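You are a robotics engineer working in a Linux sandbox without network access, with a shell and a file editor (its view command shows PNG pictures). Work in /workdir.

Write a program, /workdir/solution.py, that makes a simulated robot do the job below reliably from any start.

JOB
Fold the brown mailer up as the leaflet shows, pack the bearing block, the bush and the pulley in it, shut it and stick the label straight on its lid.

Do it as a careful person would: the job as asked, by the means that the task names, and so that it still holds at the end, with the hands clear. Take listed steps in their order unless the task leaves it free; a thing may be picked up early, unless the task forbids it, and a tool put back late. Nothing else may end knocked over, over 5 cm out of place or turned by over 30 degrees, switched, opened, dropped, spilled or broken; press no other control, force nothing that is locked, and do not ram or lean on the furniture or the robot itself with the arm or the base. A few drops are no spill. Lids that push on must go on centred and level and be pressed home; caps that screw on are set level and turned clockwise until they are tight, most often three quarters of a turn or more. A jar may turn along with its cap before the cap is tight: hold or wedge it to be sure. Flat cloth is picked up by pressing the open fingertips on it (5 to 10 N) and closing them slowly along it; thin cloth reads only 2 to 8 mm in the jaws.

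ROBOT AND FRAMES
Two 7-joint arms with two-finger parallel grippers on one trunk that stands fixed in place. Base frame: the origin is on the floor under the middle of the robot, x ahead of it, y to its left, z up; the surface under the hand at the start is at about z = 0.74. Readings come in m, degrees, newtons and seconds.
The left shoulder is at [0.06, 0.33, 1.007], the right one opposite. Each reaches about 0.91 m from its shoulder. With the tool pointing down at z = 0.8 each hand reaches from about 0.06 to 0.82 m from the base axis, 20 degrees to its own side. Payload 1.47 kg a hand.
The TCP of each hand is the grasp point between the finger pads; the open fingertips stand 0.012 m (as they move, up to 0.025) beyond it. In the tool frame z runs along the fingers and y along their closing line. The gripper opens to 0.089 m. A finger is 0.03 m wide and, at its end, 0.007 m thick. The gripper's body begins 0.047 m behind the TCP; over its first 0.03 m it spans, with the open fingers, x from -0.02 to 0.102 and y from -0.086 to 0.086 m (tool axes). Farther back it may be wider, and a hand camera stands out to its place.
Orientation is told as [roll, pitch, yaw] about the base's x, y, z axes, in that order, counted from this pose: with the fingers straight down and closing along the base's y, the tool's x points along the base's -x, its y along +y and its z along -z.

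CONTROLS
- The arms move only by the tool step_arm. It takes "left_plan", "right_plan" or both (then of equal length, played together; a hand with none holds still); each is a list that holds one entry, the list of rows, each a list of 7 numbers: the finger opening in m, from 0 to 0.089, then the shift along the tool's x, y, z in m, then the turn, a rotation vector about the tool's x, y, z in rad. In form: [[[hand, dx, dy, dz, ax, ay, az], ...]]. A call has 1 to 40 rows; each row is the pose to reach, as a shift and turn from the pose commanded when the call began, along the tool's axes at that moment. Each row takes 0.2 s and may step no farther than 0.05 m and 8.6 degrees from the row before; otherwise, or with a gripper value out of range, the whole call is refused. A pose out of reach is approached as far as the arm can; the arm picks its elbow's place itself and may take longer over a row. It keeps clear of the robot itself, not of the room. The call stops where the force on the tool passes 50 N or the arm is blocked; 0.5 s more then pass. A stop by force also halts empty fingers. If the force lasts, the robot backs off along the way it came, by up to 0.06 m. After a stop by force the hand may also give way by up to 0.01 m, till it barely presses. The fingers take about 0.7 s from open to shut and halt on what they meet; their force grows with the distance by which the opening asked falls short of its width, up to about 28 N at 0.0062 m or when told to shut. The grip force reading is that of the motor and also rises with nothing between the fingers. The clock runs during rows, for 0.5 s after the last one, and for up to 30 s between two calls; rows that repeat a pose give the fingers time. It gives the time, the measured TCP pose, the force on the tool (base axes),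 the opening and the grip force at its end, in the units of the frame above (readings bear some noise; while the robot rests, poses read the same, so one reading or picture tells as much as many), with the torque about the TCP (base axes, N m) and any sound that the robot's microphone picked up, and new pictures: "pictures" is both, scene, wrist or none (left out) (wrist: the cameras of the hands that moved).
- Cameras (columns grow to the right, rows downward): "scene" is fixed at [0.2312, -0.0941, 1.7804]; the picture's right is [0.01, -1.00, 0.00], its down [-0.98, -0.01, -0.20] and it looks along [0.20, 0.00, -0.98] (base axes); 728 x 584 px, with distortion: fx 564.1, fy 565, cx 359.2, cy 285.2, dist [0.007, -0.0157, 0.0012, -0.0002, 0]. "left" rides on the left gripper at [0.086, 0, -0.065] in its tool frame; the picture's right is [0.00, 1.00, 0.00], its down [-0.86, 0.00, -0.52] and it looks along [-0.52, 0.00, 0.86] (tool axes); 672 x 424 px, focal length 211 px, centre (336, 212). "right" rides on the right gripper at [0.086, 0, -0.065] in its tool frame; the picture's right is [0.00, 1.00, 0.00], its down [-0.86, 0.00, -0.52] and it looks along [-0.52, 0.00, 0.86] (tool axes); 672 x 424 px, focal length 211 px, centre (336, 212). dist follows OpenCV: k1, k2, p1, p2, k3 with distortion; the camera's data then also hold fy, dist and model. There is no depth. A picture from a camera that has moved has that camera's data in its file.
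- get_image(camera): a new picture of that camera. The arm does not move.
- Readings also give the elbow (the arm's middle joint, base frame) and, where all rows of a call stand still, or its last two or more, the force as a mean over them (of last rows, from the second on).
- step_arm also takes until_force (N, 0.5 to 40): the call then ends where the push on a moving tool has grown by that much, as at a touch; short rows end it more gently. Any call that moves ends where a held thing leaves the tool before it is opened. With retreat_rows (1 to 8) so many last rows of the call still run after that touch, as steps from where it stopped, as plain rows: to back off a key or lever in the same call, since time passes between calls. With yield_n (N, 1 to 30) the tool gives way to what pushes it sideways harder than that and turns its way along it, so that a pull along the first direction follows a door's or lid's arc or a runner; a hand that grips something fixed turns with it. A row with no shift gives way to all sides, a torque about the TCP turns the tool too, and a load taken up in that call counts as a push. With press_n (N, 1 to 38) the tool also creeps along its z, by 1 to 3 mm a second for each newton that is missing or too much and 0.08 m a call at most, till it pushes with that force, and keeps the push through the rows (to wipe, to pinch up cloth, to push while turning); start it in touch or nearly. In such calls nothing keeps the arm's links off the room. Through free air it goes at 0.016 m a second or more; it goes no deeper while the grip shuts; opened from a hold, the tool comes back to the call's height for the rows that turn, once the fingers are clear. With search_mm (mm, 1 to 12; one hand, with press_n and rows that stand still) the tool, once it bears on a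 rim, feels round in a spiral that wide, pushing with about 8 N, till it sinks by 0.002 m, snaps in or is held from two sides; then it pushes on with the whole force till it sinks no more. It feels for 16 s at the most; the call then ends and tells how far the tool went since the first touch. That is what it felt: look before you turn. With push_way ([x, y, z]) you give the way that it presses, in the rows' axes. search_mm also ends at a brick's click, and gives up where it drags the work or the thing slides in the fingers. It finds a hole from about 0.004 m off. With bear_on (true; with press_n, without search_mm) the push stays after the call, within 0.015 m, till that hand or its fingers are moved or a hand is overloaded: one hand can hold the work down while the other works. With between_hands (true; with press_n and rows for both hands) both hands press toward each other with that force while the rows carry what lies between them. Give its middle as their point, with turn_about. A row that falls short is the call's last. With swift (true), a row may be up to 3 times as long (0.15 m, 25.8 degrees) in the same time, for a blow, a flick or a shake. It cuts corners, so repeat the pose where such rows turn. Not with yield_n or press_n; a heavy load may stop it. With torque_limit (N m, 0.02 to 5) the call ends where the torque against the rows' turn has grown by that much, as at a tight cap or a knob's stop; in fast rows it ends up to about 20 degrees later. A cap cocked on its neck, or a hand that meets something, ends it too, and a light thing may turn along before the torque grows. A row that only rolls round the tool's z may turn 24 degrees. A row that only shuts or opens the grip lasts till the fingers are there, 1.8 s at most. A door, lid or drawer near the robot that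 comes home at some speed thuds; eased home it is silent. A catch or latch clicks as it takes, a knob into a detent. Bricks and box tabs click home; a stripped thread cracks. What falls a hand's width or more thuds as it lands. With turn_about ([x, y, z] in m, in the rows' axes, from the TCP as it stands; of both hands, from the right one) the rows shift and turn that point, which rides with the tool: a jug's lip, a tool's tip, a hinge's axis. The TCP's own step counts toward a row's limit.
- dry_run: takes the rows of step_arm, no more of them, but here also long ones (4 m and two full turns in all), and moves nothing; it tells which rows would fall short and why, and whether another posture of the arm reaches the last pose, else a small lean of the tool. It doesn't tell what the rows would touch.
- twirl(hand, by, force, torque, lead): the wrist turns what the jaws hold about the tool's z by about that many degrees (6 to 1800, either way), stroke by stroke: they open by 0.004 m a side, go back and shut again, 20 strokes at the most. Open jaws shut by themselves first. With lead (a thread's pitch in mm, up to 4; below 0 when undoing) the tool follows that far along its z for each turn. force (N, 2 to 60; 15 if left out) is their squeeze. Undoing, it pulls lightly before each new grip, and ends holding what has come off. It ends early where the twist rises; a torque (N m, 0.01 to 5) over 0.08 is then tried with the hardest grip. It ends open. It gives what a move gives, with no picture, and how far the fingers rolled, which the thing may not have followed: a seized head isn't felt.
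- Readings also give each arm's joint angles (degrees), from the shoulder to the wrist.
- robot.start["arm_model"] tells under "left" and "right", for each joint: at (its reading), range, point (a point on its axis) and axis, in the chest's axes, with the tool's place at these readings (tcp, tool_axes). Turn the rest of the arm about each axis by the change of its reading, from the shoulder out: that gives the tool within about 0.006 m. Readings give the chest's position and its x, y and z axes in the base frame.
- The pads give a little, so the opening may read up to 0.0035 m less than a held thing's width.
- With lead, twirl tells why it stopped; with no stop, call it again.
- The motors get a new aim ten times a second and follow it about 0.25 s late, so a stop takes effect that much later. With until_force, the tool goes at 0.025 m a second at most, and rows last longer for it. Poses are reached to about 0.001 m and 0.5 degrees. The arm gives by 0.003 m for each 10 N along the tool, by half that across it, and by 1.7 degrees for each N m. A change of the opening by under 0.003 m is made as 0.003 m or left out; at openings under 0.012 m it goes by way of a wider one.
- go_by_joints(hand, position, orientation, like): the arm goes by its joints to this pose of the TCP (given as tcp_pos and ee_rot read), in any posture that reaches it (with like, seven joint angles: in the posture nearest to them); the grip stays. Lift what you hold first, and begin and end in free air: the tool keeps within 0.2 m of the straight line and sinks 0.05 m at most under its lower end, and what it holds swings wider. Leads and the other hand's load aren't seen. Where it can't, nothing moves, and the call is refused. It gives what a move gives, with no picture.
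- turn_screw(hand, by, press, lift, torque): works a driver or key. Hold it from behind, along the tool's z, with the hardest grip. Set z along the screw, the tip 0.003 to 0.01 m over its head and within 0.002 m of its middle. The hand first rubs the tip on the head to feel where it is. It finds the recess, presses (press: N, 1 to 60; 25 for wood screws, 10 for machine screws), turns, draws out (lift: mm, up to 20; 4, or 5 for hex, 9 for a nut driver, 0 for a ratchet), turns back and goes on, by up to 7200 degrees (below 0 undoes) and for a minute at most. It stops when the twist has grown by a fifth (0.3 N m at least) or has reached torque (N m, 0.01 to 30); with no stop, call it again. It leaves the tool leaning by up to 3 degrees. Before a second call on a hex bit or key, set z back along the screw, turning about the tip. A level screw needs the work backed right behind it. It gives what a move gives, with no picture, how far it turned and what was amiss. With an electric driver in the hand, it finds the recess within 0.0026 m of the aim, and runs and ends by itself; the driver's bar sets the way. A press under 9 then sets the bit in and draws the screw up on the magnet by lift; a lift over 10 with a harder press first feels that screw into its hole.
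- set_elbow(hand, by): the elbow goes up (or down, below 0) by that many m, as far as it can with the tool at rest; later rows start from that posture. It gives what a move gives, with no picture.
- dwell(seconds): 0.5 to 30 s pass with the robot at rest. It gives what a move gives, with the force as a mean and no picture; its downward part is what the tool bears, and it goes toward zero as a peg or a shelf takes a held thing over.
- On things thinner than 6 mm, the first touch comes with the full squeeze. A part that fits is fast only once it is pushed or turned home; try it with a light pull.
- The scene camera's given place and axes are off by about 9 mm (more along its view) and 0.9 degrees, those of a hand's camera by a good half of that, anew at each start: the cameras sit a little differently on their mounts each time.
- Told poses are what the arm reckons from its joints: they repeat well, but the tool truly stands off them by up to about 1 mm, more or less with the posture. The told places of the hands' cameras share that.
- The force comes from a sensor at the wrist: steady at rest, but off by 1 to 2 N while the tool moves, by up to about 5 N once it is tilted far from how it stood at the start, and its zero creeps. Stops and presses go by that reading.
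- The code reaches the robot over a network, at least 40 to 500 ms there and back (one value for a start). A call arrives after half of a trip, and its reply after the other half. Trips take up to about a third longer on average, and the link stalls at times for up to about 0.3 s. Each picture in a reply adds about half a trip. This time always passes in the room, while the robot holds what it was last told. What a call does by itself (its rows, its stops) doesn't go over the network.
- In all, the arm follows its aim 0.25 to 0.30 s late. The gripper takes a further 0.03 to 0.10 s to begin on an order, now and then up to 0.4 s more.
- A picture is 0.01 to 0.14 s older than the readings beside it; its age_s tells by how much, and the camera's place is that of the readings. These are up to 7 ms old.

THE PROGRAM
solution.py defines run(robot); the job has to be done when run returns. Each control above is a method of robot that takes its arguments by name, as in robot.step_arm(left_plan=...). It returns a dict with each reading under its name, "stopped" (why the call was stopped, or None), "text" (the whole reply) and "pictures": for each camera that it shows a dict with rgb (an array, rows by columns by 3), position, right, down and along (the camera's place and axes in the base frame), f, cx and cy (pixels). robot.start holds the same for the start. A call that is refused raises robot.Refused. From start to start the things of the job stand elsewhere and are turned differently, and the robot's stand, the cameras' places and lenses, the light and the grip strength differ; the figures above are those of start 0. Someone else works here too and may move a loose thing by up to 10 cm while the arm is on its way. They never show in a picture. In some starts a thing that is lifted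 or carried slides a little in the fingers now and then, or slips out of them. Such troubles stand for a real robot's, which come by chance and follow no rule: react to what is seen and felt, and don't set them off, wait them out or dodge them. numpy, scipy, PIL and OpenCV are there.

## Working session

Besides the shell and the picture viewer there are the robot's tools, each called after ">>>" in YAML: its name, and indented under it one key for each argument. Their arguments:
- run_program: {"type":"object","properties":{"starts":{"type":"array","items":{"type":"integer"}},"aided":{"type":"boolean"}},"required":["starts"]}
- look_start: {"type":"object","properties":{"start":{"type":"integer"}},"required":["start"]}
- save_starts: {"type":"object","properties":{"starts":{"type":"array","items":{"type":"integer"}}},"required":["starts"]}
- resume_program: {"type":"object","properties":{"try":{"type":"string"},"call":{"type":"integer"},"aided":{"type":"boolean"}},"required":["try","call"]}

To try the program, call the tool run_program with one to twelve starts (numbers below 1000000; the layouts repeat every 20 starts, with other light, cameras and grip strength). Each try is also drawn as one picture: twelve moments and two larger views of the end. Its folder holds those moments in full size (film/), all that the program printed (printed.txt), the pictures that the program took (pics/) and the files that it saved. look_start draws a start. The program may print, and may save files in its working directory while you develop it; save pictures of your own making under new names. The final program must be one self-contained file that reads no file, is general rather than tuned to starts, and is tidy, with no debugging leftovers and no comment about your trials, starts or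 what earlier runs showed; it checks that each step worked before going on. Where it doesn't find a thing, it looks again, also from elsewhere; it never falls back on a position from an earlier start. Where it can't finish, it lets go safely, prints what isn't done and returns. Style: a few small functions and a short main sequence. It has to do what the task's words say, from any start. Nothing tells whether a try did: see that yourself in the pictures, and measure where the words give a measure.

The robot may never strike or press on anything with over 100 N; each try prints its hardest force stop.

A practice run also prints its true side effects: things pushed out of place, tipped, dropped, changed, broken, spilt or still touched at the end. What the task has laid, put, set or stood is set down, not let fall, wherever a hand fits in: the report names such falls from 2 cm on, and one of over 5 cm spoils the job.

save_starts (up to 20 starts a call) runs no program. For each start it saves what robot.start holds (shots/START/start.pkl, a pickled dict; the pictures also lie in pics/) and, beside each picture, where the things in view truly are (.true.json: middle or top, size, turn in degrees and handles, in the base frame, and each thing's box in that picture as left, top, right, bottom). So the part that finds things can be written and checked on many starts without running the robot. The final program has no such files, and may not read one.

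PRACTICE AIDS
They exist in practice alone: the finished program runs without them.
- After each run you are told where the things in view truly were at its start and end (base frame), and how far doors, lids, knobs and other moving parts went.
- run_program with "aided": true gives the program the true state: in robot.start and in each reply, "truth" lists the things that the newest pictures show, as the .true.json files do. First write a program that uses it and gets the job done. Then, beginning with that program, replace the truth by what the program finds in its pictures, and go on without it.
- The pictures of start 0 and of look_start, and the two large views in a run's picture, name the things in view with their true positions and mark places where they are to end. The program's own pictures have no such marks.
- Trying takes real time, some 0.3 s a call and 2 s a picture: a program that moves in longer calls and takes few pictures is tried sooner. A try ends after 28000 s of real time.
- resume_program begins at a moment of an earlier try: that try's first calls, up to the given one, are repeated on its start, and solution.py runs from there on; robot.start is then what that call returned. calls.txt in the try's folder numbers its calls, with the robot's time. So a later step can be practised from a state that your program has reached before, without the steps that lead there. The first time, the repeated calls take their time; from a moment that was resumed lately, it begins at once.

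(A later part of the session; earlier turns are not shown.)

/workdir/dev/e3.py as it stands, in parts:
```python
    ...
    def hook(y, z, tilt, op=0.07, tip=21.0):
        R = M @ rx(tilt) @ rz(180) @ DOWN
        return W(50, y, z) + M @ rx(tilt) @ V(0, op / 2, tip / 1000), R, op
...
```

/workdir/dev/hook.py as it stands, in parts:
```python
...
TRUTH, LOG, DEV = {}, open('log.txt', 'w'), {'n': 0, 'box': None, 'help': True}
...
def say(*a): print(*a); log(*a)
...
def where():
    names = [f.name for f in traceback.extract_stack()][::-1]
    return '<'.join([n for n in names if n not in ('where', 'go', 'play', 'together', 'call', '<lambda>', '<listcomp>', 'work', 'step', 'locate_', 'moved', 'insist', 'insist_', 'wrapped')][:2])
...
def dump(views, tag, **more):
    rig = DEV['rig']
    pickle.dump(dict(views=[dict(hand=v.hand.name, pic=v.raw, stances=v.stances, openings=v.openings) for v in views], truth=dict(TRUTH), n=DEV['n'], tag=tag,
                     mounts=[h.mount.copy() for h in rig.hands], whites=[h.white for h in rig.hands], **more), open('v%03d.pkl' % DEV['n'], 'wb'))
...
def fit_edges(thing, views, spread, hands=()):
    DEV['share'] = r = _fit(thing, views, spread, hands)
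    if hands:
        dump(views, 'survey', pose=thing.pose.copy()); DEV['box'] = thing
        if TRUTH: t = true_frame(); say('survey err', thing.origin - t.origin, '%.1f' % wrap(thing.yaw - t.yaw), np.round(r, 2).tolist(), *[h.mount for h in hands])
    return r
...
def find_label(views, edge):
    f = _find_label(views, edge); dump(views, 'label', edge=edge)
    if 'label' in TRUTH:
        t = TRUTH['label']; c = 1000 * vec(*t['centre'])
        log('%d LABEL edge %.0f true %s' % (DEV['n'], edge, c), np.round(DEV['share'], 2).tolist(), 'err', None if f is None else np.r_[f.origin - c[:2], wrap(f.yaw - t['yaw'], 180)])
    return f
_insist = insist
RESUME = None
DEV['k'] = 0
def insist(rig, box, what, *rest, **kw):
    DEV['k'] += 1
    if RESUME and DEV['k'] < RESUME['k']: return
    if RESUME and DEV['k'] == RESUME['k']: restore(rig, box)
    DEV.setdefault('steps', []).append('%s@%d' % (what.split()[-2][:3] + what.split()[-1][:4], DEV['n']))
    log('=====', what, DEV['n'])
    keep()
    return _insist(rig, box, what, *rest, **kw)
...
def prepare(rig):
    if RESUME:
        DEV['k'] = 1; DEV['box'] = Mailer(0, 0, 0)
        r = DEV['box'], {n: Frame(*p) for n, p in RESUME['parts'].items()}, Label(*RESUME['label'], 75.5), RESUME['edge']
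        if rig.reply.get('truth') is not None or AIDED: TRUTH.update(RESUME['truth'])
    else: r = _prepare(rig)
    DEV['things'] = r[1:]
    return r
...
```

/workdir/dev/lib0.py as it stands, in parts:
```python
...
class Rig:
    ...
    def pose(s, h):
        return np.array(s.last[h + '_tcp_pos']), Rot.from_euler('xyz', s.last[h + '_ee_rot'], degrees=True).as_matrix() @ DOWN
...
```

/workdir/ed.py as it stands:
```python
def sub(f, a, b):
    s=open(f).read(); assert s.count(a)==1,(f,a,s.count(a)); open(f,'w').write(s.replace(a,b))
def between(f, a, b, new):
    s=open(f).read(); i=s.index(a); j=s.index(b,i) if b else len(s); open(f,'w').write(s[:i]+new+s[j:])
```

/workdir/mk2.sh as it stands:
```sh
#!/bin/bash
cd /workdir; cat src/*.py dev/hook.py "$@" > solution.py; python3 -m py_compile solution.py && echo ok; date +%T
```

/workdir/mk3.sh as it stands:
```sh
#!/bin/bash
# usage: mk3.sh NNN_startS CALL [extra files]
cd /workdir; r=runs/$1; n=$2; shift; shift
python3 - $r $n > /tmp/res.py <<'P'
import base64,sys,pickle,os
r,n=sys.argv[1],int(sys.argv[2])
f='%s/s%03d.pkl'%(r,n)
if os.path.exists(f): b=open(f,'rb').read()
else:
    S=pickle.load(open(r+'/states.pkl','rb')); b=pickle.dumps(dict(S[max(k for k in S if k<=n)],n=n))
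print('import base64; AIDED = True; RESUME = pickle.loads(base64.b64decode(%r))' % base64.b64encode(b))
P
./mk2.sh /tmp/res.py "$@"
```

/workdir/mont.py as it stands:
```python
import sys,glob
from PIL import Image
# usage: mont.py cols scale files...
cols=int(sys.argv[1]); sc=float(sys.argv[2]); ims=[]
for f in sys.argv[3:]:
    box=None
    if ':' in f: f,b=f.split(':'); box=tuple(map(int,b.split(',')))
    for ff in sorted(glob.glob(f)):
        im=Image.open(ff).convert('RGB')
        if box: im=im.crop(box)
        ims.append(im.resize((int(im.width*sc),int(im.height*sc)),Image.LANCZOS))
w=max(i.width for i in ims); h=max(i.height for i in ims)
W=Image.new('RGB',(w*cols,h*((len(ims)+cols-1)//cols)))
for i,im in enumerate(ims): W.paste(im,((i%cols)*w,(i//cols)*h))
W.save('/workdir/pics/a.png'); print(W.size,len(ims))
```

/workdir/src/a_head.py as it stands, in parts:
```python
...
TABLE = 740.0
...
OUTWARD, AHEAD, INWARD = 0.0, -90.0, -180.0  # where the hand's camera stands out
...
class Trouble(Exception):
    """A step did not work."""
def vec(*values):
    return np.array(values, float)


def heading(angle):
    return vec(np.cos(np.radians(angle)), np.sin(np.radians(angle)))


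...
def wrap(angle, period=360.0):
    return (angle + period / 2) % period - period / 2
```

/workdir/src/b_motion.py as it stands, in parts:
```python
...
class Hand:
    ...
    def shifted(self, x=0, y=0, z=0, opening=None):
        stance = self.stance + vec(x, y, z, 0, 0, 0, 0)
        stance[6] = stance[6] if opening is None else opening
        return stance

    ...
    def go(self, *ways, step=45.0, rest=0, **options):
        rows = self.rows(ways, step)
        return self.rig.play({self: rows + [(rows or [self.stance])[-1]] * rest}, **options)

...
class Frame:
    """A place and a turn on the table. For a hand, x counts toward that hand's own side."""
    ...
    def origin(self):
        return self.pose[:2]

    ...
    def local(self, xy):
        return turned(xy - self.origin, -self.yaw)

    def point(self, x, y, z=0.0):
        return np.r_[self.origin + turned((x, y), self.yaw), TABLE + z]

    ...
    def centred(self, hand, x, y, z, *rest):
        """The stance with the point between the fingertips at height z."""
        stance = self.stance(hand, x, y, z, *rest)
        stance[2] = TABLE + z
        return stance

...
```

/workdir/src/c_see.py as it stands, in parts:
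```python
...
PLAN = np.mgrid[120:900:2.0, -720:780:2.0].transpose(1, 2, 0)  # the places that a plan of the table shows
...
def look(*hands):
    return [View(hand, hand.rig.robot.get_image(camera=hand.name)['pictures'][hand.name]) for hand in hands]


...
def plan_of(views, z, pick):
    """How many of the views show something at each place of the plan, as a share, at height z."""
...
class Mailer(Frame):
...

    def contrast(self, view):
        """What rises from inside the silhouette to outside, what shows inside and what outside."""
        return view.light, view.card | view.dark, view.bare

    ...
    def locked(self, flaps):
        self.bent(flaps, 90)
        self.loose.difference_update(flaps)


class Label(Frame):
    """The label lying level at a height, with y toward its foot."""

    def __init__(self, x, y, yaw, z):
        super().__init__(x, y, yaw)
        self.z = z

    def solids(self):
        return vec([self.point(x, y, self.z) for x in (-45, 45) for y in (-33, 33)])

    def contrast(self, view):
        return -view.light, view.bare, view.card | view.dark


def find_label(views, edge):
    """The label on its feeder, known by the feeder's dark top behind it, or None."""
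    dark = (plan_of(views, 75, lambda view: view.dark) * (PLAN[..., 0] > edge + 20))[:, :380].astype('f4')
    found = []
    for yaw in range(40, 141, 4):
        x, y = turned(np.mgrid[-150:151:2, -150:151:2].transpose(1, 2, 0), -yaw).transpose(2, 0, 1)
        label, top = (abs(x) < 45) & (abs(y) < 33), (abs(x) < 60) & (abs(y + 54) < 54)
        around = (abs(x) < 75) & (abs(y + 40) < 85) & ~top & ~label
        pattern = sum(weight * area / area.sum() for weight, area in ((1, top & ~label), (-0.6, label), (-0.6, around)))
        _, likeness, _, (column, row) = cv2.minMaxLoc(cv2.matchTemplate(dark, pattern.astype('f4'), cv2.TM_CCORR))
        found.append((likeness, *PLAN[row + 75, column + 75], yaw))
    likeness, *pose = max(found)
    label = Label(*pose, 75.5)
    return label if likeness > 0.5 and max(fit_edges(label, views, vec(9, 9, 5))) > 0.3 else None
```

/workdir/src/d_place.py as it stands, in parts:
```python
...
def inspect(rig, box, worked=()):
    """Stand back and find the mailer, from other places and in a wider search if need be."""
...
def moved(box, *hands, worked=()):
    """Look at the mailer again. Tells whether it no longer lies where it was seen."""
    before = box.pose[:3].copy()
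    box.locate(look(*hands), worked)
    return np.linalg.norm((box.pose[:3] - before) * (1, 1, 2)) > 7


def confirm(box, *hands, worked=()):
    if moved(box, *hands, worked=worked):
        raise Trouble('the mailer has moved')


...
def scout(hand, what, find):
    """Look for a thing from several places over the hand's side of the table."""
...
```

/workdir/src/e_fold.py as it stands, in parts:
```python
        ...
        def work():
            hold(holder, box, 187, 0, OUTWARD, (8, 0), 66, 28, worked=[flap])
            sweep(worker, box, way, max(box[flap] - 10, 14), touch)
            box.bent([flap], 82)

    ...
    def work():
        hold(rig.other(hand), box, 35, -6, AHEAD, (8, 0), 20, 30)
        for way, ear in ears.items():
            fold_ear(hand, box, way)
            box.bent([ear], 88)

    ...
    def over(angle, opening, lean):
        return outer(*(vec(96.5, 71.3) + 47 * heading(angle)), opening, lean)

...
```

View /workdir/pics/a.png

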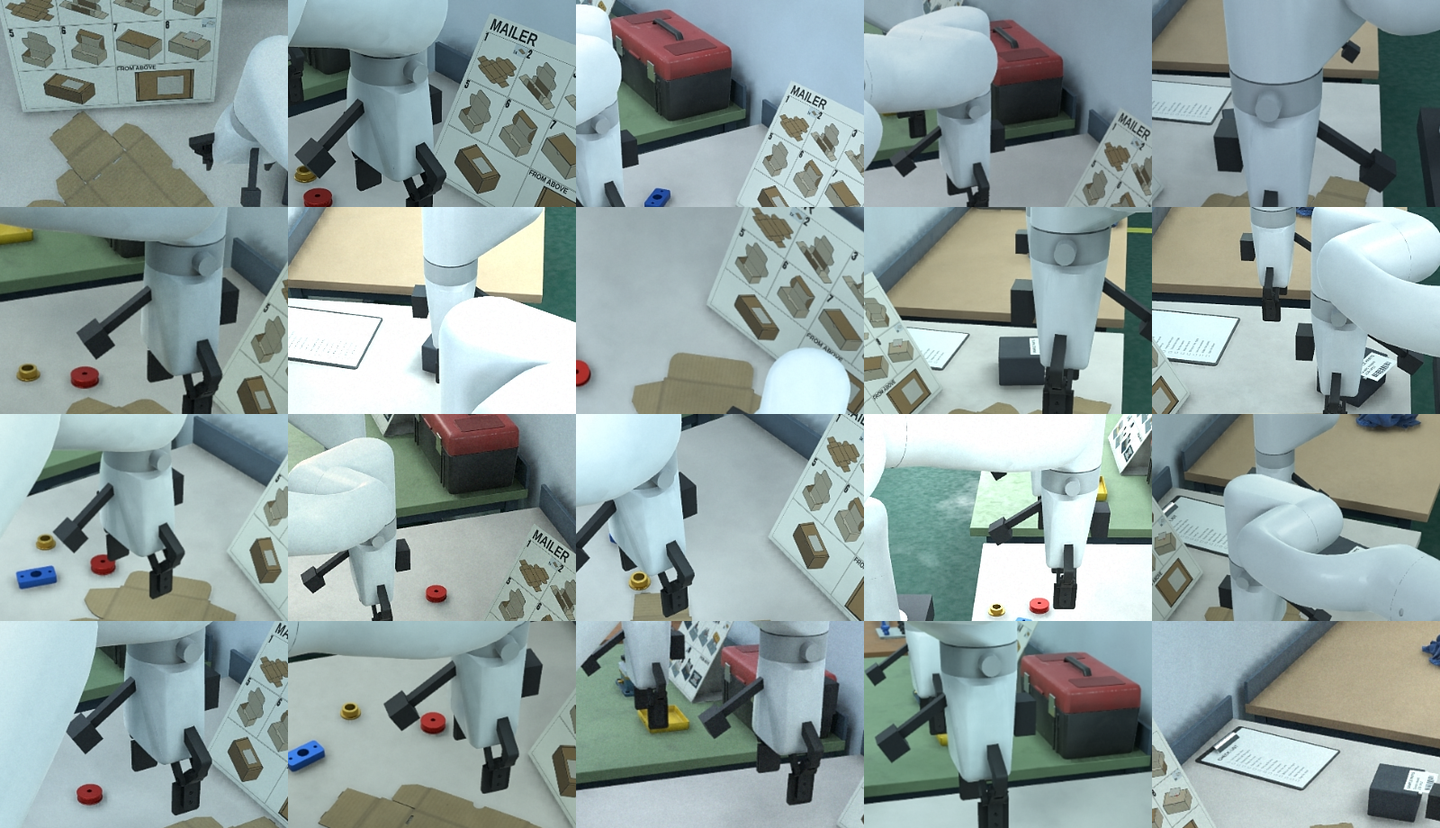

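View /workdir/pics/leafs.png

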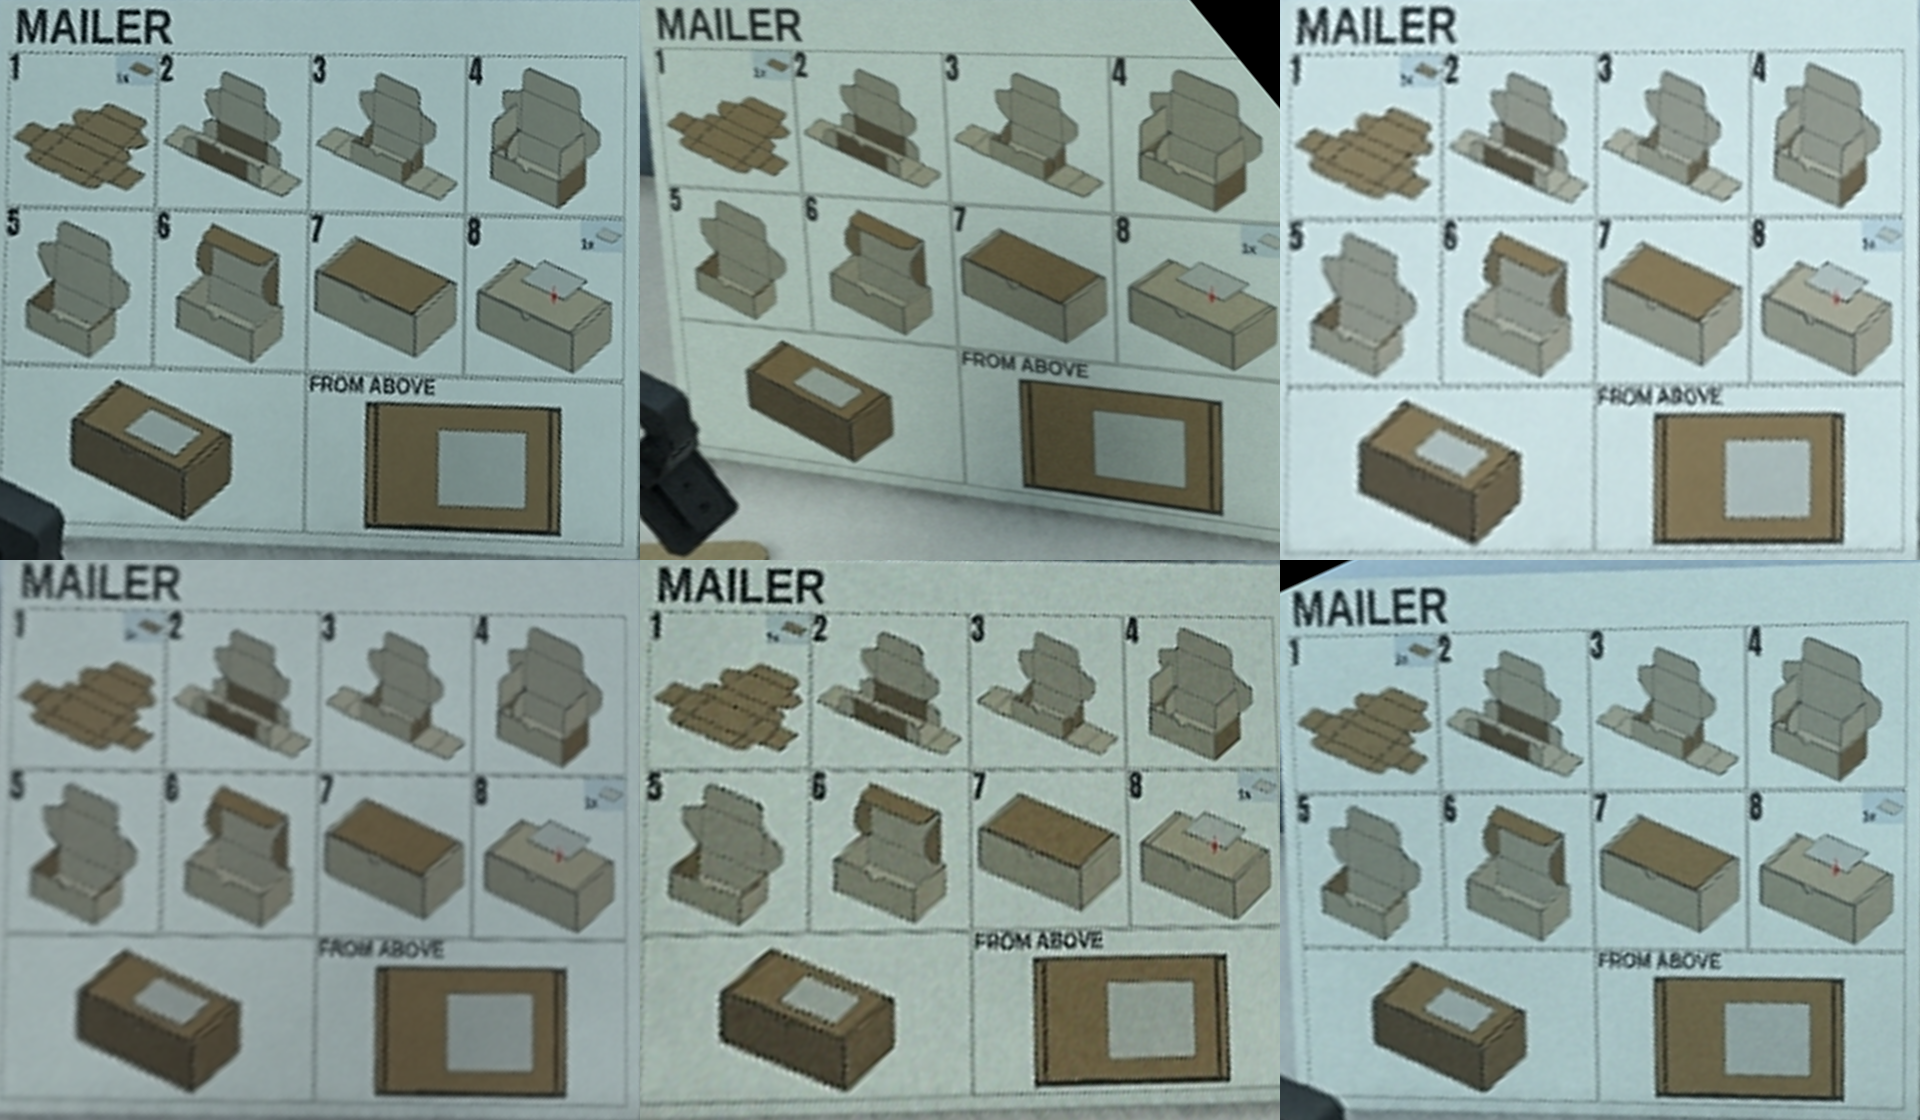

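```bash
cd /workdir && cp -r src old/src4 && python3 - <<'E'
from ed import *
f='src/c_see.py'
between(f,'class Label(Frame):','    def contrast(self, view):\n        return -view.light','''class Label(Frame):
    """The label, with y toward its foot. Its pose goes on with the height of its middle and its slope along x."""

    def solids(self):
        cos, sin = heading(self.pose[4])
        return vec([self.point(x * cos, y, self.pose[3] + x * sin) for x in (-45, 45) for y in (-33, 33)])

''')
sub(f,'''    label = Label(*pose, 75.5)
    return label if likeness > 0.5 and max(fit_edges(label, views, vec(9, 9, 5))) > 0.3 else None
''','''    label = Label(*pose, 75.5, 0)
    return label if likeness > 0.5 and label.fits(views) else None
''')
sub(f,'''        return -view.light, view.bare, view.card | view.dark
''','''        return -view.light, view.bare, view.card | view.dark

    def fits(self, views, play=(0, 0)):
        """Move it onto its edges in the views, with this play in height and slope. Tells whether it is there."""
        return max(fit_edges(self, views, vec(9, 9, 5, *play))) > 0.3
''')
f='dev/hook.py'
sub(f,"Label(*RESUME['label'], 75.5)","Label(*RESUME['label'][:3], 75.5, 0)")
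sub(f,"_insist = insist\n",'''_fits = Label.fits
def fits(self, views, *a, **k):
    before = self.pose.copy(); r = _fits(self, views, *a, **k); dump(views, 'fits', pose=before)
    line = '%d FITS %s %s from %s by %s' % (DEV['n'], where(), np.round(DEV['share'], 2).tolist(), before, np.r_[Frame(*before).local(self.origin), (self.pose - before)[2:]])
    if 'label' in TRUTH:
        t = TRUTH['label']; c = 1000 * vec(*t['centre'])
        line += ' err %s' % np.r_[-self.local(c[:2]), wrap(self.yaw - t['yaw'], 180), self.pose[3] + TABLE - c[2]]
    (log if r else say)(line)
    return r
Label.fits = fits
_insist = insist
''')
E
cat > src/h_label.py <<'E'


# ---------------------------------------------------------------- the label

LID_TOP = 65.5
LABEL_PLACE = 18.5  # along the mailer
PINCH = (25.0, 27.5)  # where the fingertips take the label: toward the hand's side, and toward its foot
LABEL_LEAN = 55.0


def label_hand(rig, label):
    """The hand whose wrist is most at ease at its end of the label."""
    def strain(hand):
        return abs(np.linalg.norm(label.point(-hand.side * 246, 28, 247) - np.r_[hand.shoulder, 1007]) - 480)

    return min(rig.hands, key=strain)


def take_label(rig, label, edge):
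    """Pinch the label by the corner that stands out over the feeder, and peel it off. Gives the hand that has it."""
    def stance(x, z, opening=0, y=PINCH[1]):
        return label.centred(hand, x, y, z, AHEAD, (LABEL_LEAN, 0), opening)

    rig.right.go(label.stance(rig.right, 0, 10, 190, AHEAD, opening=89), rest=2)
    label.pose = (find_label(look(rig.right), edge) or scout(rig.right, 'label', lambda views: find_label(views, edge))).pose
    hand = label_hand(rig, label)
    if hand is rig.left:
        rig.right.go(Frame(430, label.origin[1], 90).stance(rig.right, 240, 0, 220, OUTWARD, opening=89))
    hand.go(stance(70, 190, 30), stance(70, 115, 30), rest=2)
    if not Label(*label.pose).fits(look(hand)):
        raise Trouble('the label is not where it was seen')
    hand.go(stance(70, 82, 30), (stance(PINCH[0], 75, 30), 12), rest=2)
    hand.go(stance(PINCH[0], 75, 12), stance(PINCH[0], 82, 6), step=3, rest=1)
    hand.go(stance(PINCH[0], 82))
    hand.go((stance(PINCH[0], 90), 3), (stance(PINCH[0], 110, 0, 35), 5), (stance(PINCH[0], 170, 0, 35), 15))
    return hand


def over_lid(hand, aim, angle, out=0.0, up=0.0, opening=0):
    """The stance that holds the label at an angle, with its far edge on the lid."""
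    x, z = vec(-45, LID_TOP) + 68 * heading(angle)
    return aim.centred(hand, x + out, PINCH[1], z + up, AHEAD, (LABEL_LEAN, 0), opening)


def aim_label(hand, box):
    """Carry the label over the lid and see how it sits in the fingers. Gives the frame to lay it by."""
    other = hand.rig.other(hand)
    for _ in range(3):
        aim = Frame(*box.point(LABEL_PLACE, 0)[:2], box.yaw)
        hand.go(over_lid(hand, aim, 55, up=50), step=20)
        other.go(box.stance(other, 150, 10, 170, AHEAD, opening=89))
        hand.go(over_lid(hand, aim, 55, up=12), step=10, rest=2)
        if not moved(box, other):
            break
    x, z = vec(-45, LID_TOP + 12) + 68 * heading(55) - PINCH[0] * heading(90 - LABEL_LEAN)
    expected = aim.point(-hand.side * x, 0)[:2]
    held = Label(*expected, aim.yaw, z, hand.side * (LABEL_LEAN - 90))
    if not held.fits(look(other), (2, 8)):
        raise Trouble('the label is not in the fingers')
    return Frame(*(box.point(LABEL_PLACE, 0)[:2] + expected - held.origin), box.yaw + aim.yaw - held.yaw)


def lay_label(hand, box):
    """Land the label's far edge on the lid, pin it with the other hand and lay the rest down."""
    other, aim = hand.rig.other(hand), aim_label(hand, box)

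    def pin(z):
        return box.stance(other, 33 + hand.side * LABEL_PLACE, 0, z, AHEAD, (10, 0))

    hand.go((over_lid(hand, aim, 55), 10), *[over_lid(hand, aim, angle) for angle in (40, 28, 18)], step=4, rest=1)
    other.go(pin(130), pin(LID_TOP + 12), rest=1)
    other.go(pin(LID_TOP - 6), step=3, until_force=6)
    other.go(other.shifted(z=-2), step=2)
    hand.go(over_lid(hand, aim, 8), step=4, rest=1)
    hand.go(over_lid(hand, aim, 9, opening=10), rest=1)
    hand.go(over_lid(hand, aim, 9, 40, 8, 10), step=4)
    hand.go(box.stance(hand, 150, 0, 140, AHEAD, (LABEL_LEAN, 0), 10))


def laid_label(rig, box):
    """The label as it lies on the lid, or None."""
    views = look(*rig.hands)
    white = PLAN[(plan_of(views, LID_TOP, lambda view: view.bare) > 0.5) & (np.abs(box.local(PLAN)) < (82, 46)).all(-1)]
    if len(white) < 400:
        return None
    middle, _, angle = cv2.minAreaRect(white.astype('f4'))
    label = Label(*middle, box.yaw + wrap(angle - box.yaw, 90), LID_TOP, 0)
    return label if label.fits(views) else None


def press_label(hand, box):
    """Press the label on all over."""
    def stance(x, y, z):
        return label.stance(hand, x, y, z, AHEAD)

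    label = laid_label(hand.rig, box)
    if not label:
        raise Trouble('the label is not seen on the lid')
    hand.go(stance(33, -16, 130), stance(33, -16, LID_TOP + 20), rest=1)
    confirm(box, hand.rig.other(hand))
    for x in (33, 16, 0, -16, -33):
        for y in (-16, 16):
            hand.go(stance(x, y, LID_TOP + 12), rest=1)
            if not hand.go(stance(x, y, LID_TOP - 8), step=3, until_force=6):
                raise Trouble('the lid is not under the fingers')
            hand.go(stance(x, y, LID_TOP + 12))
    pressed.append(label)


def stick_label(rig, box, label, edge):
    insist(rig, box, 'lay the label on the lid', lambda: lay_label(take_label(rig, label, edge), box), [], lambda: laid_label(rig, box), tries=4)
    insist(rig, box, 'press the label on', lambda: press_label(rig.left, box), [], lambda: pressed)
    label = laid_label(rig, box)
    if not label or abs(wrap(label.yaw - box.yaw)) > 5 or np.linalg.norm(box.local(label.origin) - (LABEL_PLACE, 0)) > 12:
        raise Trouble('the label does not lie straight in its place')
E
sed -n '/^def insist/,/^def moved/p' src/d_place.py
```

```text
def insist(rig, box, what, work, flaps, done, tries=5):
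    """Do some work on these flaps and look at the outcome, until it is done."""
    for _ in range(tries):
        try:
            work()
        except Trouble as trouble:
            print(f'{what}: {trouble}')
        inspect(rig, box, flaps)
        if done():
            return
    raise Trouble(f'could not {what}')


def moved(box, *hands, worked=()):
```

```bash
cd /workdir && python3 - <<'E'
from ed import *
f='src/d_place.py'
between(f,'def insist(','def moved(','''def insist(rig, box, what, work, flaps=(), done=None, tries=5):
    """Do some work on these flaps and look at the outcome, until it is done (or, with no such test, has met no trouble)."""
    for _ in range(tries):
        smooth = True
        try:
            work()
        except Trouble as trouble:
            print(f'{what}: {trouble}')
            smooth = False
        inspect(rig, box, flaps)
        if done() if done else smooth:
            return
    raise Trouble(f'could not {what}')


''')
f='src/h_label.py'
sub(f,"    pressed.append(label)\n","")
sub(f,"lambda: press_label(rig.left, box), [], lambda: pressed)","lambda: press_label(rig.left, box))")
E
cat > dev/x15.py <<'E'
def experiment(rig, box, parts, label, edge):
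    global RESUME
    RESUME = None
    box.locked(list(box.loose))
    try: stick_label(rig, box, label, edge)
    except Trouble as t: say('GAVE UP', t)
E
grep -n "^37[0-9]\|^38[01]" runs/095_start29/log.txt | cut -c1-150; ./mk3.sh 095_start29 380 dev/x15.py
```

```text
373:370 t=752 close_lid<close l tip [-1.5 22.8] 156.0 err [-1.5  1.1 -0.2] F [-0.5  0.7] -0.4 op 88.4 q3 -17 q7 131 
374:371 t=756 close_lid<close l tip [ -0.6 -45.6] 131.3 err [-0.6 -0.1  1.2] F [0.4 1.9] 2.3 op 88.7 q3 -21 q7 122 
375:372 t=758 close_lid<close l tip [ -1.3 -21.9] 111.9 err [-1.3 -1.7  2.7] F [ 0.3 -3.3] 3.8 op 35.7 q3 -23 q7 98 
376:373 t=760 close_lid<close l tip [ -1.1 -32.6] 87.9 err [-1.1 -1.3  2.1] F [ 0.7 -3.5] 2.5 op 35.1 q3 -20 q7 94 
377:374 t=763 close_lid<close l tip [ -1.6 -41.9] 87.7 err [-1.6  0.5  1.4] F [-0.2  0.5] 2.1 op 44.7 q3 -27 q7 124 
378:375 t=765 close_lid<close l tip [ -0.9 -43. ] 72.7 err [-0.9  0.7  1. ] F [-1.8  0.2] 1.9 op 44.7 q3 -27 q7 123 
379:376 t=766 close_lid<close l tip [ -1.  -42.5] 134.3 err [-1.   1.1  0.6] F [-0.5  0.6] -0.6 op 44.7 q3 -26 q7 124 
380:377 t=768 back_off<stand_back r tip [144.  -2.] 98.9 err [ 0.4  0.7 -1.1] F [ 0.5 -0.4] 0.2 op 23.5 q3 12 q7 -22 
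381:378 t=771 stand_back<inspect l tip [178.4 -13.3] 170.1 err [-0.9  0.5  0.1] F [-0.3 -0. ] 0.2 op 88.7 q3 -39 q7 90 
382:378 t=771 stand_back<inspect r tip [220.3 -27.3] 169.1 err [-0.2  0.4 -0.9] F [0.1 0.1] -0.2 op 88.4 q3 -4 q7 122 
383:380 t=771 LOOK inspect<shut [0.65, 0.89]  at [476.  171.   88.9] tilt 0 err [ 0.9 -1.3 -0.2] l=86/-99 t=84/-99 wR=95/91 wL=76/96
384:381 t=775 take_label<stick_label r tip [396.9 166.1] 189.5 err [ 0.4 -0.3 -0.5] F [0.3 0.3] 0.1 op 88.4 q3 -11 q7 60 
ok
16:08:03
```

>>> resume_program:
  try: "095_start29"
  call: 380
  aided: true

```text
start 29: the program ran to its end; ended at 871 s after 69 calls; force stops 0; side effects: none; picture: runs/114_start29/film.png
truly, at the start (base frame, m): brown mailer middle [0.481, -0.018, 0.741], turned 7.0 degrees; bearing block middle [0.335, 0.265, 0.748], turned -49.0 degrees; brown mailer inside top [0.48, -0.014, 0.743], turned 7.0 degrees; bush middle [0.349, 0.419, 0.748], turned -90.0 degrees; pulley middle [0.576, 0.288, 0.748], turned -41.0 degrees; label middle [0.31, -0.226, 0.815], turned -118.0 degrees; brown mailer front wall middle [0.491, -0.102, 0.741], turned to 0.0 degrees (shut 90.0, open 0.0); brown mailer left front ear middle [0.373, -0.115, 0.741], turned to -0.0 degrees (shut 90.0, open 0.0); brown mailer left outer wall middle [0.352, -0.033, 0.741], turned to -0.0 degrees (shut 90.0, open 0.0); brown mailer back wall middle [0.47, 0.067, 0.741], turned to -0.0 degrees (shut 90.0, open 0.0); brown mailer left wall top middle [0.317, -0.037, 0.741], turned to 0.0 degrees (shut 90.0, open 0.0); brown mailer right front ear middle [0.609, -0.087, 0.741], turned to -0.0 degrees (shut 90.0, open 0.0); brown mailer left back ear middle [0.353, 0.052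, 0.741], turned to 0.0 degrees (shut 90.0, open 0.0); brown mailer right outer wall middle [0.61, -0.002, 0.741], turned to -0.0 degrees (shut 90.0, open 0.0); label feeder middle [0.354, -0.25, 0.777], turned -118.0 degrees; brown mailer left inner wall middle [0.283, -0.041, 0.741], turned to 0.0 degrees (shut 90.0, open 0.0)
truly, at the end (base frame, m): label middle [0.476, 0.19, 0.804], turned -90.0 degrees; brown mailer right wall top middle [0.478, 0.266, 0.805], turned to 89.3 degrees (shut 90.0, open 0.0); brown mailer right outer wall middle [0.478, 0.27, 0.773], turned to 89.6 degrees (shut 90.0, open 0.0); brown mailer right lid wing middle [0.477, 0.256, 0.779], turned to 95.9 degrees (shut 90.0, open 0.0); brown mailer right inner wall middle [0.478, 0.263, 0.774], turned to 90.0 degrees (shut 90.0, open 0.0); brown mailer left wall top middle [0.474, 0.076, 0.805], turned to 87.7 degrees (shut 90.0, open 0.0); brown mailer left outer wall middle [0.474, 0.073, 0.773], turned to 89.6 degrees (shut 90.0, open 0.0); brown mailer left lid wing middle [0.473, 0.085, 0.779], turned to 91.2 degrees (shut 90.0, open 0.0); brown mailer left inner wall middle [0.474, 0.08, 0.774], turned to 91.6 degrees (shut 90.0, open 0.0); brown mailer lid middle [0.476, 0.171, 0.802], turned to 91.3 degrees (shut 90.0, open 0.0); brown mailer front wall middle [0.53, 0.17, 0.773], turned to 89.2 degrees (shut 90.0, open 0.0); brown mailer back wall middle [0.423, 0.172, 0.773], turned to 91.2 degrees (shut 90.0, open 0.0); label feeder middle [0.354, -0.25, 0.777], turned -118.0 degrees; leaflet middle [0.848, 0.0, 0.873], turned -102.0 degrees
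truly, parts that move: brown mailer front wall turns from 90 (shut) to 0 (open) degrees: 0 at the start, 0 to 136 on the way, 89.2 at the end; brown mailer left front ear turns from 90 (shut) to 0 (open) degrees: -0 at the start, -2.6 to 168.4 on the way, 89.5 at the end; brown mailer left outer wall turns from 90 (shut) to 0 (open) degrees: -0 at the start, -0.3 to 90.4 on the way, 89.6 at the end; brown mailer back wall turns from 90 (shut) to 0 (open) degrees: -0 at the start, -0 to 91.2 on the way, 91.2 at the end; brown mailer left wall top turns from 90 (shut) to 0 (open) degrees: 0 at the start, -0.6 to 95.4 on the way, 87.7 at the end; brown mailer right front ear turns from 90 (shut) to 0 (open) degrees: -0 at the start, -2.6 to 145.7 on the way, 89.5 at the end; brown mailer left back ear turns from 90 (shut) to 0 (open) degrees: 0 at the start, -3 to 156.6 on the way, 89.5 at the end; brown mailer right outer wall turns from 90 (shut) to 0 (open) degrees: -0 at the start, -0 to 90.4 on the way, 89.6 at the end
steps thelid@380 labon@409 end@449
label [19.   0.4] yaw 1 [0.802, 0.806]
```

```bash
cd /workdir && cut -c1-210 runs/114_start29/log.txt | grep -v "press_label<"; python3 mont.py 3 0.8 runs/114_start29/pics/*.png
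```

```text
===== lay the label on the lid 380
381 t=774 take_label<stick_label r tip [397.8 161.2] 189.5 err [-0.   0.3 -0.5] F [0.4 0.4] -0.2 op 88.4 q3 -12 q7 60 
382 FITS fits<find_label [0.65] from [ 312.  -226.    60.    75.5    0. ] by [-0.8  1.4  1.3  0.   0. ] err [ 0.2 -0.3 -0.7  0.5]
382 LABEL edge 224 true [ 310. -226.  815.] [0.65] err [ 0.4 -0.  -0.7]
383 t=777 take_label<stick_label r tip [639.1  23.2] 219.6 err [ 0.6 -0.7 -0.4] F [-0.2  0.1] -0.4 op 88.4 q3 -30 q7 77 
384 t=781 take_label<stick_label l tip [-328.8  146.4] 113.7 err [-0.8  1.5 -1.3] F [-0.5  0.2] -0.5 op 30.4 q3 -26 q7 -43 
385 FITS fits<take_label [0.75] from [ 310.4 -226.    61.3   75.5    0. ] by [-1.6 -1.1  0.1  0.   0. ] err [-1.4 -1.4 -0.6  0.5]
386 t=783 take_label<stick_label l tip [-368.3  166.4] 73.7 err [-0.1  1.3 -1.3] F [-0.6  0.2] -0.1 op 30.4 q3 -21 q7 -46 
387 t=785 take_label<stick_label l tip [-368.3  166.4] 80.4 err [-0.1  1.3 -1.6] F [-0.3 -0.1] -0.1 op 6.7 q3 -23 q7 -45 
388 t=786 take_label<stick_label l tip [-369.2  166.8] 82.4 err [-1.   1.6  0.4] F [-0.9  1.3] 3.2 op 0.3 q3 -23 q7 -46 
389 t=789 take_label<stick_label l tip [-365.1  173.2] 168.5 err [-0.3  1.3 -1.5] F [-0.3  0.3] -0.5 op 0.3 q3 -24 q7 -33 
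390 t=794 aim_label<lay_label l tip [12.  27.6] 171.1 err [-0.5  0.1 -0.1] F [-1.1  0.4] -0.6 op 0.3 q3 -53 q7 -43 
391 t=798 aim_label<lay_label r tip [151.6   9.7] 170.1 err [ 1.6 -0.3  0.1] F [-0.1  0. ] -0.2 op 88.4 q3 -2 q7 43 
392 t=800 aim_label<lay_label l tip [11.9 28.3] 133.0 err [-0.6  0.8 -0.2] F [-0.7  0.4] -0.5 op 0.3 q3 -52 q7 -51 
393 t=800 LOOK aim_label<lay_label [0.46]  at [476.  171.   88.9] tilt 0 err [ 0.5 -1.2 -0. ] wL=90/96
394 FITS fits<aim_label [0.49] from [475.8 163.4  88.  118.9  35. ] by [-1.2 -2.5  0.  -0.1  3.1] err [-3.8 -2.4  1.   5.8]
395 t=804 lay_label<stick_label l tip [39.  30.4] 86.4 err [-0.4  0.5 -0.1] F [-0.6  0.2] -0.7 op 0.3 q3 -53 q7 -61 
396 t=807 lay_label<stick_label r tip [14.6 -0.1] 78.6 err [ 0.1 -0.1 -0.1] F [ 0.1 -0. ] -0.2 op 0.0 q3 -0 q7 42 
397 t=809 lay_label<stick_label r tip [13.7  0.7] 64.6 err [-0.  0.  0.] F [0.5 0.1] 0.8 op 0.0 q3 -0 q7 42 
398 t=810 lay_label<stick_label r tip [13.9  0.7] 64.5 err [ 0.2 -0.   1.9] F [-0.6  0.3] 2.8 op 0.0 q3 -0 q7 42 
399 t=811 lay_label<stick_label l tip [42.  30.4] 74.6 err [-0.1  0.5 -0.4] F [0.5 1.4] 0.0 op 0.3 q3 -52 q7 -63 
400 t=812 lay_label<stick_label l tip [41.9 29.8] 76.4 err [-0.  -0.1  0.3] F [-1.2  0.7] 0.7 op 9.6 q3 -52 q7 -62 
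401 t=815 lay_label<stick_label l tip [81.7 30. ] 84.7 err [-0.2  0.1  0.5] F [-1.   0.3] -0.4 op 9.9 q3 -53 q7 -64 
402 t=816 lay_label<stick_label l tip [149.8   0. ] 149.8 err [-0.2  0.   0. ] F [-0.6  0.3] -0.2 op 9.9 q3 -57 q7 -59 
403 t=817 back_off<stand_back r tip [22.3 -0.4] 99.8 err [ 1.2 -0.6 -0.2] F [ 0.2 -0.3] -0.1 op 0.0 q3 -0 q7 42 
404 t=821 stand_back<inspect l tip [179.  -16.2] 170.5 err [0.1 0.1 0.5] F [-0.5 -0.3] -0.3 op 88.4 q3 -55 q7 92 
404 t=821 stand_back<inspect r tip [222.5 -24.4] 170.0 err [1.5 0.1 0. ] F [ 0.1 -0. ] -0.2 op 88.7 q3 -20 q7 119 
407 t=823 LOOK inspect<stick_label [0.68, 0.85]  at [476.  171.   88.9] tilt 0 err [ 0.6 -1.4 -0.1] wL=90/96
409 FITS fits<laid_label [0.94, 0.76] from [478.  191.   90.   65.5   0. ] by [-0.4  1.1  0.2  0.   0. ] err [ 0.6 -0.9  0.2  0.5]
===== press the label on 409
411 FITS fits<laid_label [0.94, 0.76] from [477.  191.   90.   65.5   0. ] by [-0.4  0.1  0.2  0.   0. ] err [ 0.6 -0.9  0.2  0.5]
413 t=828 LOOK confirm<press_label [0.88]  at [476.  171.   88.9] tilt 0 err [ 0.4 -2.1 -0.4] wL=90/96
444 t=867 back_off<stand_back l tip [-13.3  17.3] 99.5 err [ 0.9  0.5 -0.5] F [-0.2 -0.1] 0.1 op 0.0 q3 7 q7 24 
445 t=870 stand_back<inspect l tip [179.6 -14.9] 170.3 err [0.6 0.3 0.3] F [-0.1 -0.2] -0.2 op 88.7 q3 -4 q7 88 
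445 t=870 stand_back<inspect r tip [221.1 -26. ] 169.8 err [ 0.4 -0.1 -0.2] F [0.  0.1] -0.3 op 88.7 q3 -20 q7 119 
447 t=870 LOOK inspect<stick_label [0.71, 0.84]  at [476.  171.   88.9] tilt 0 err [ 0.4 -1.4 -0.2] wL=90/96
449 FITS fits<laid_label [1.0, 0.66] from [477.  191.   90.   65.5   0. ] by [ 0.5 -0.   0.3  0.   0. ] err [ 1.5 -1.   0.3  1.5]
steps thelid@380 labon@409 end@449
label [19.   0.4] yaw 1 [0.802, 0.806]
(1611, 2034) 16
```

View /workdir/pics/a.png

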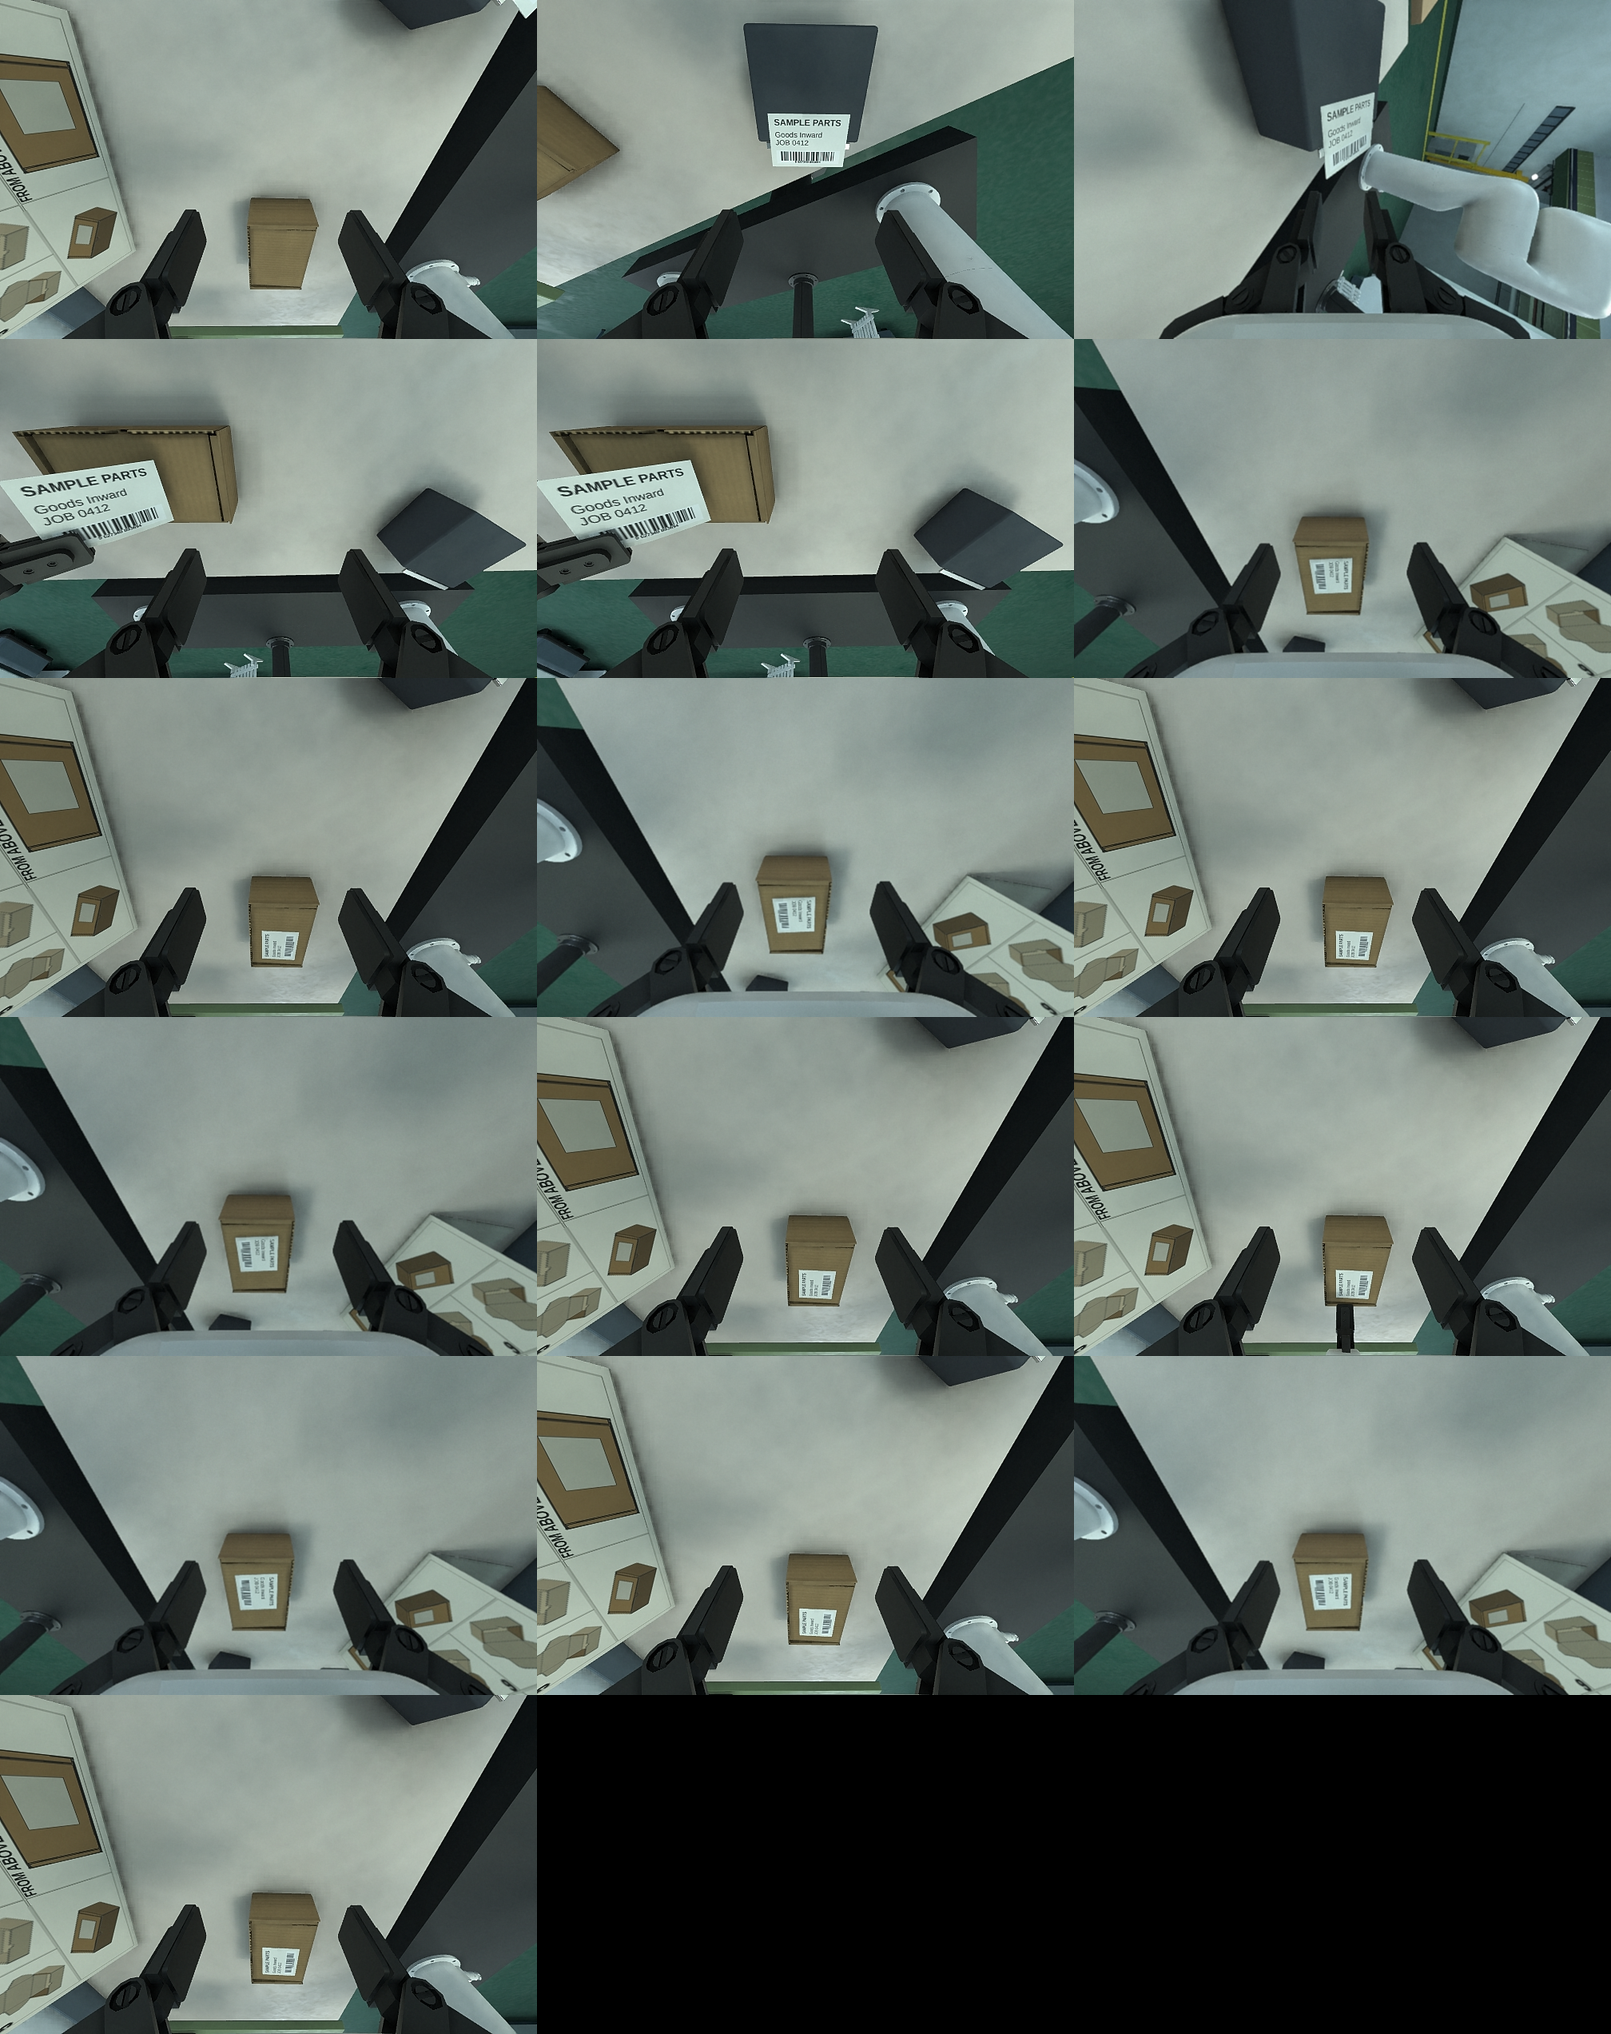

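```bash
cd /workdir && python3 - <<'E'
from ed import *
sub('src/h_label.py',"box.stance(other, 150, 10, 170, AHEAD, opening=89)","box.stance(other, 115 + hand.side * LABEL_PLACE, 10, 185, AHEAD, opening=89)")
E
./mk2.sh
```

```text
ok
16:28:03
```

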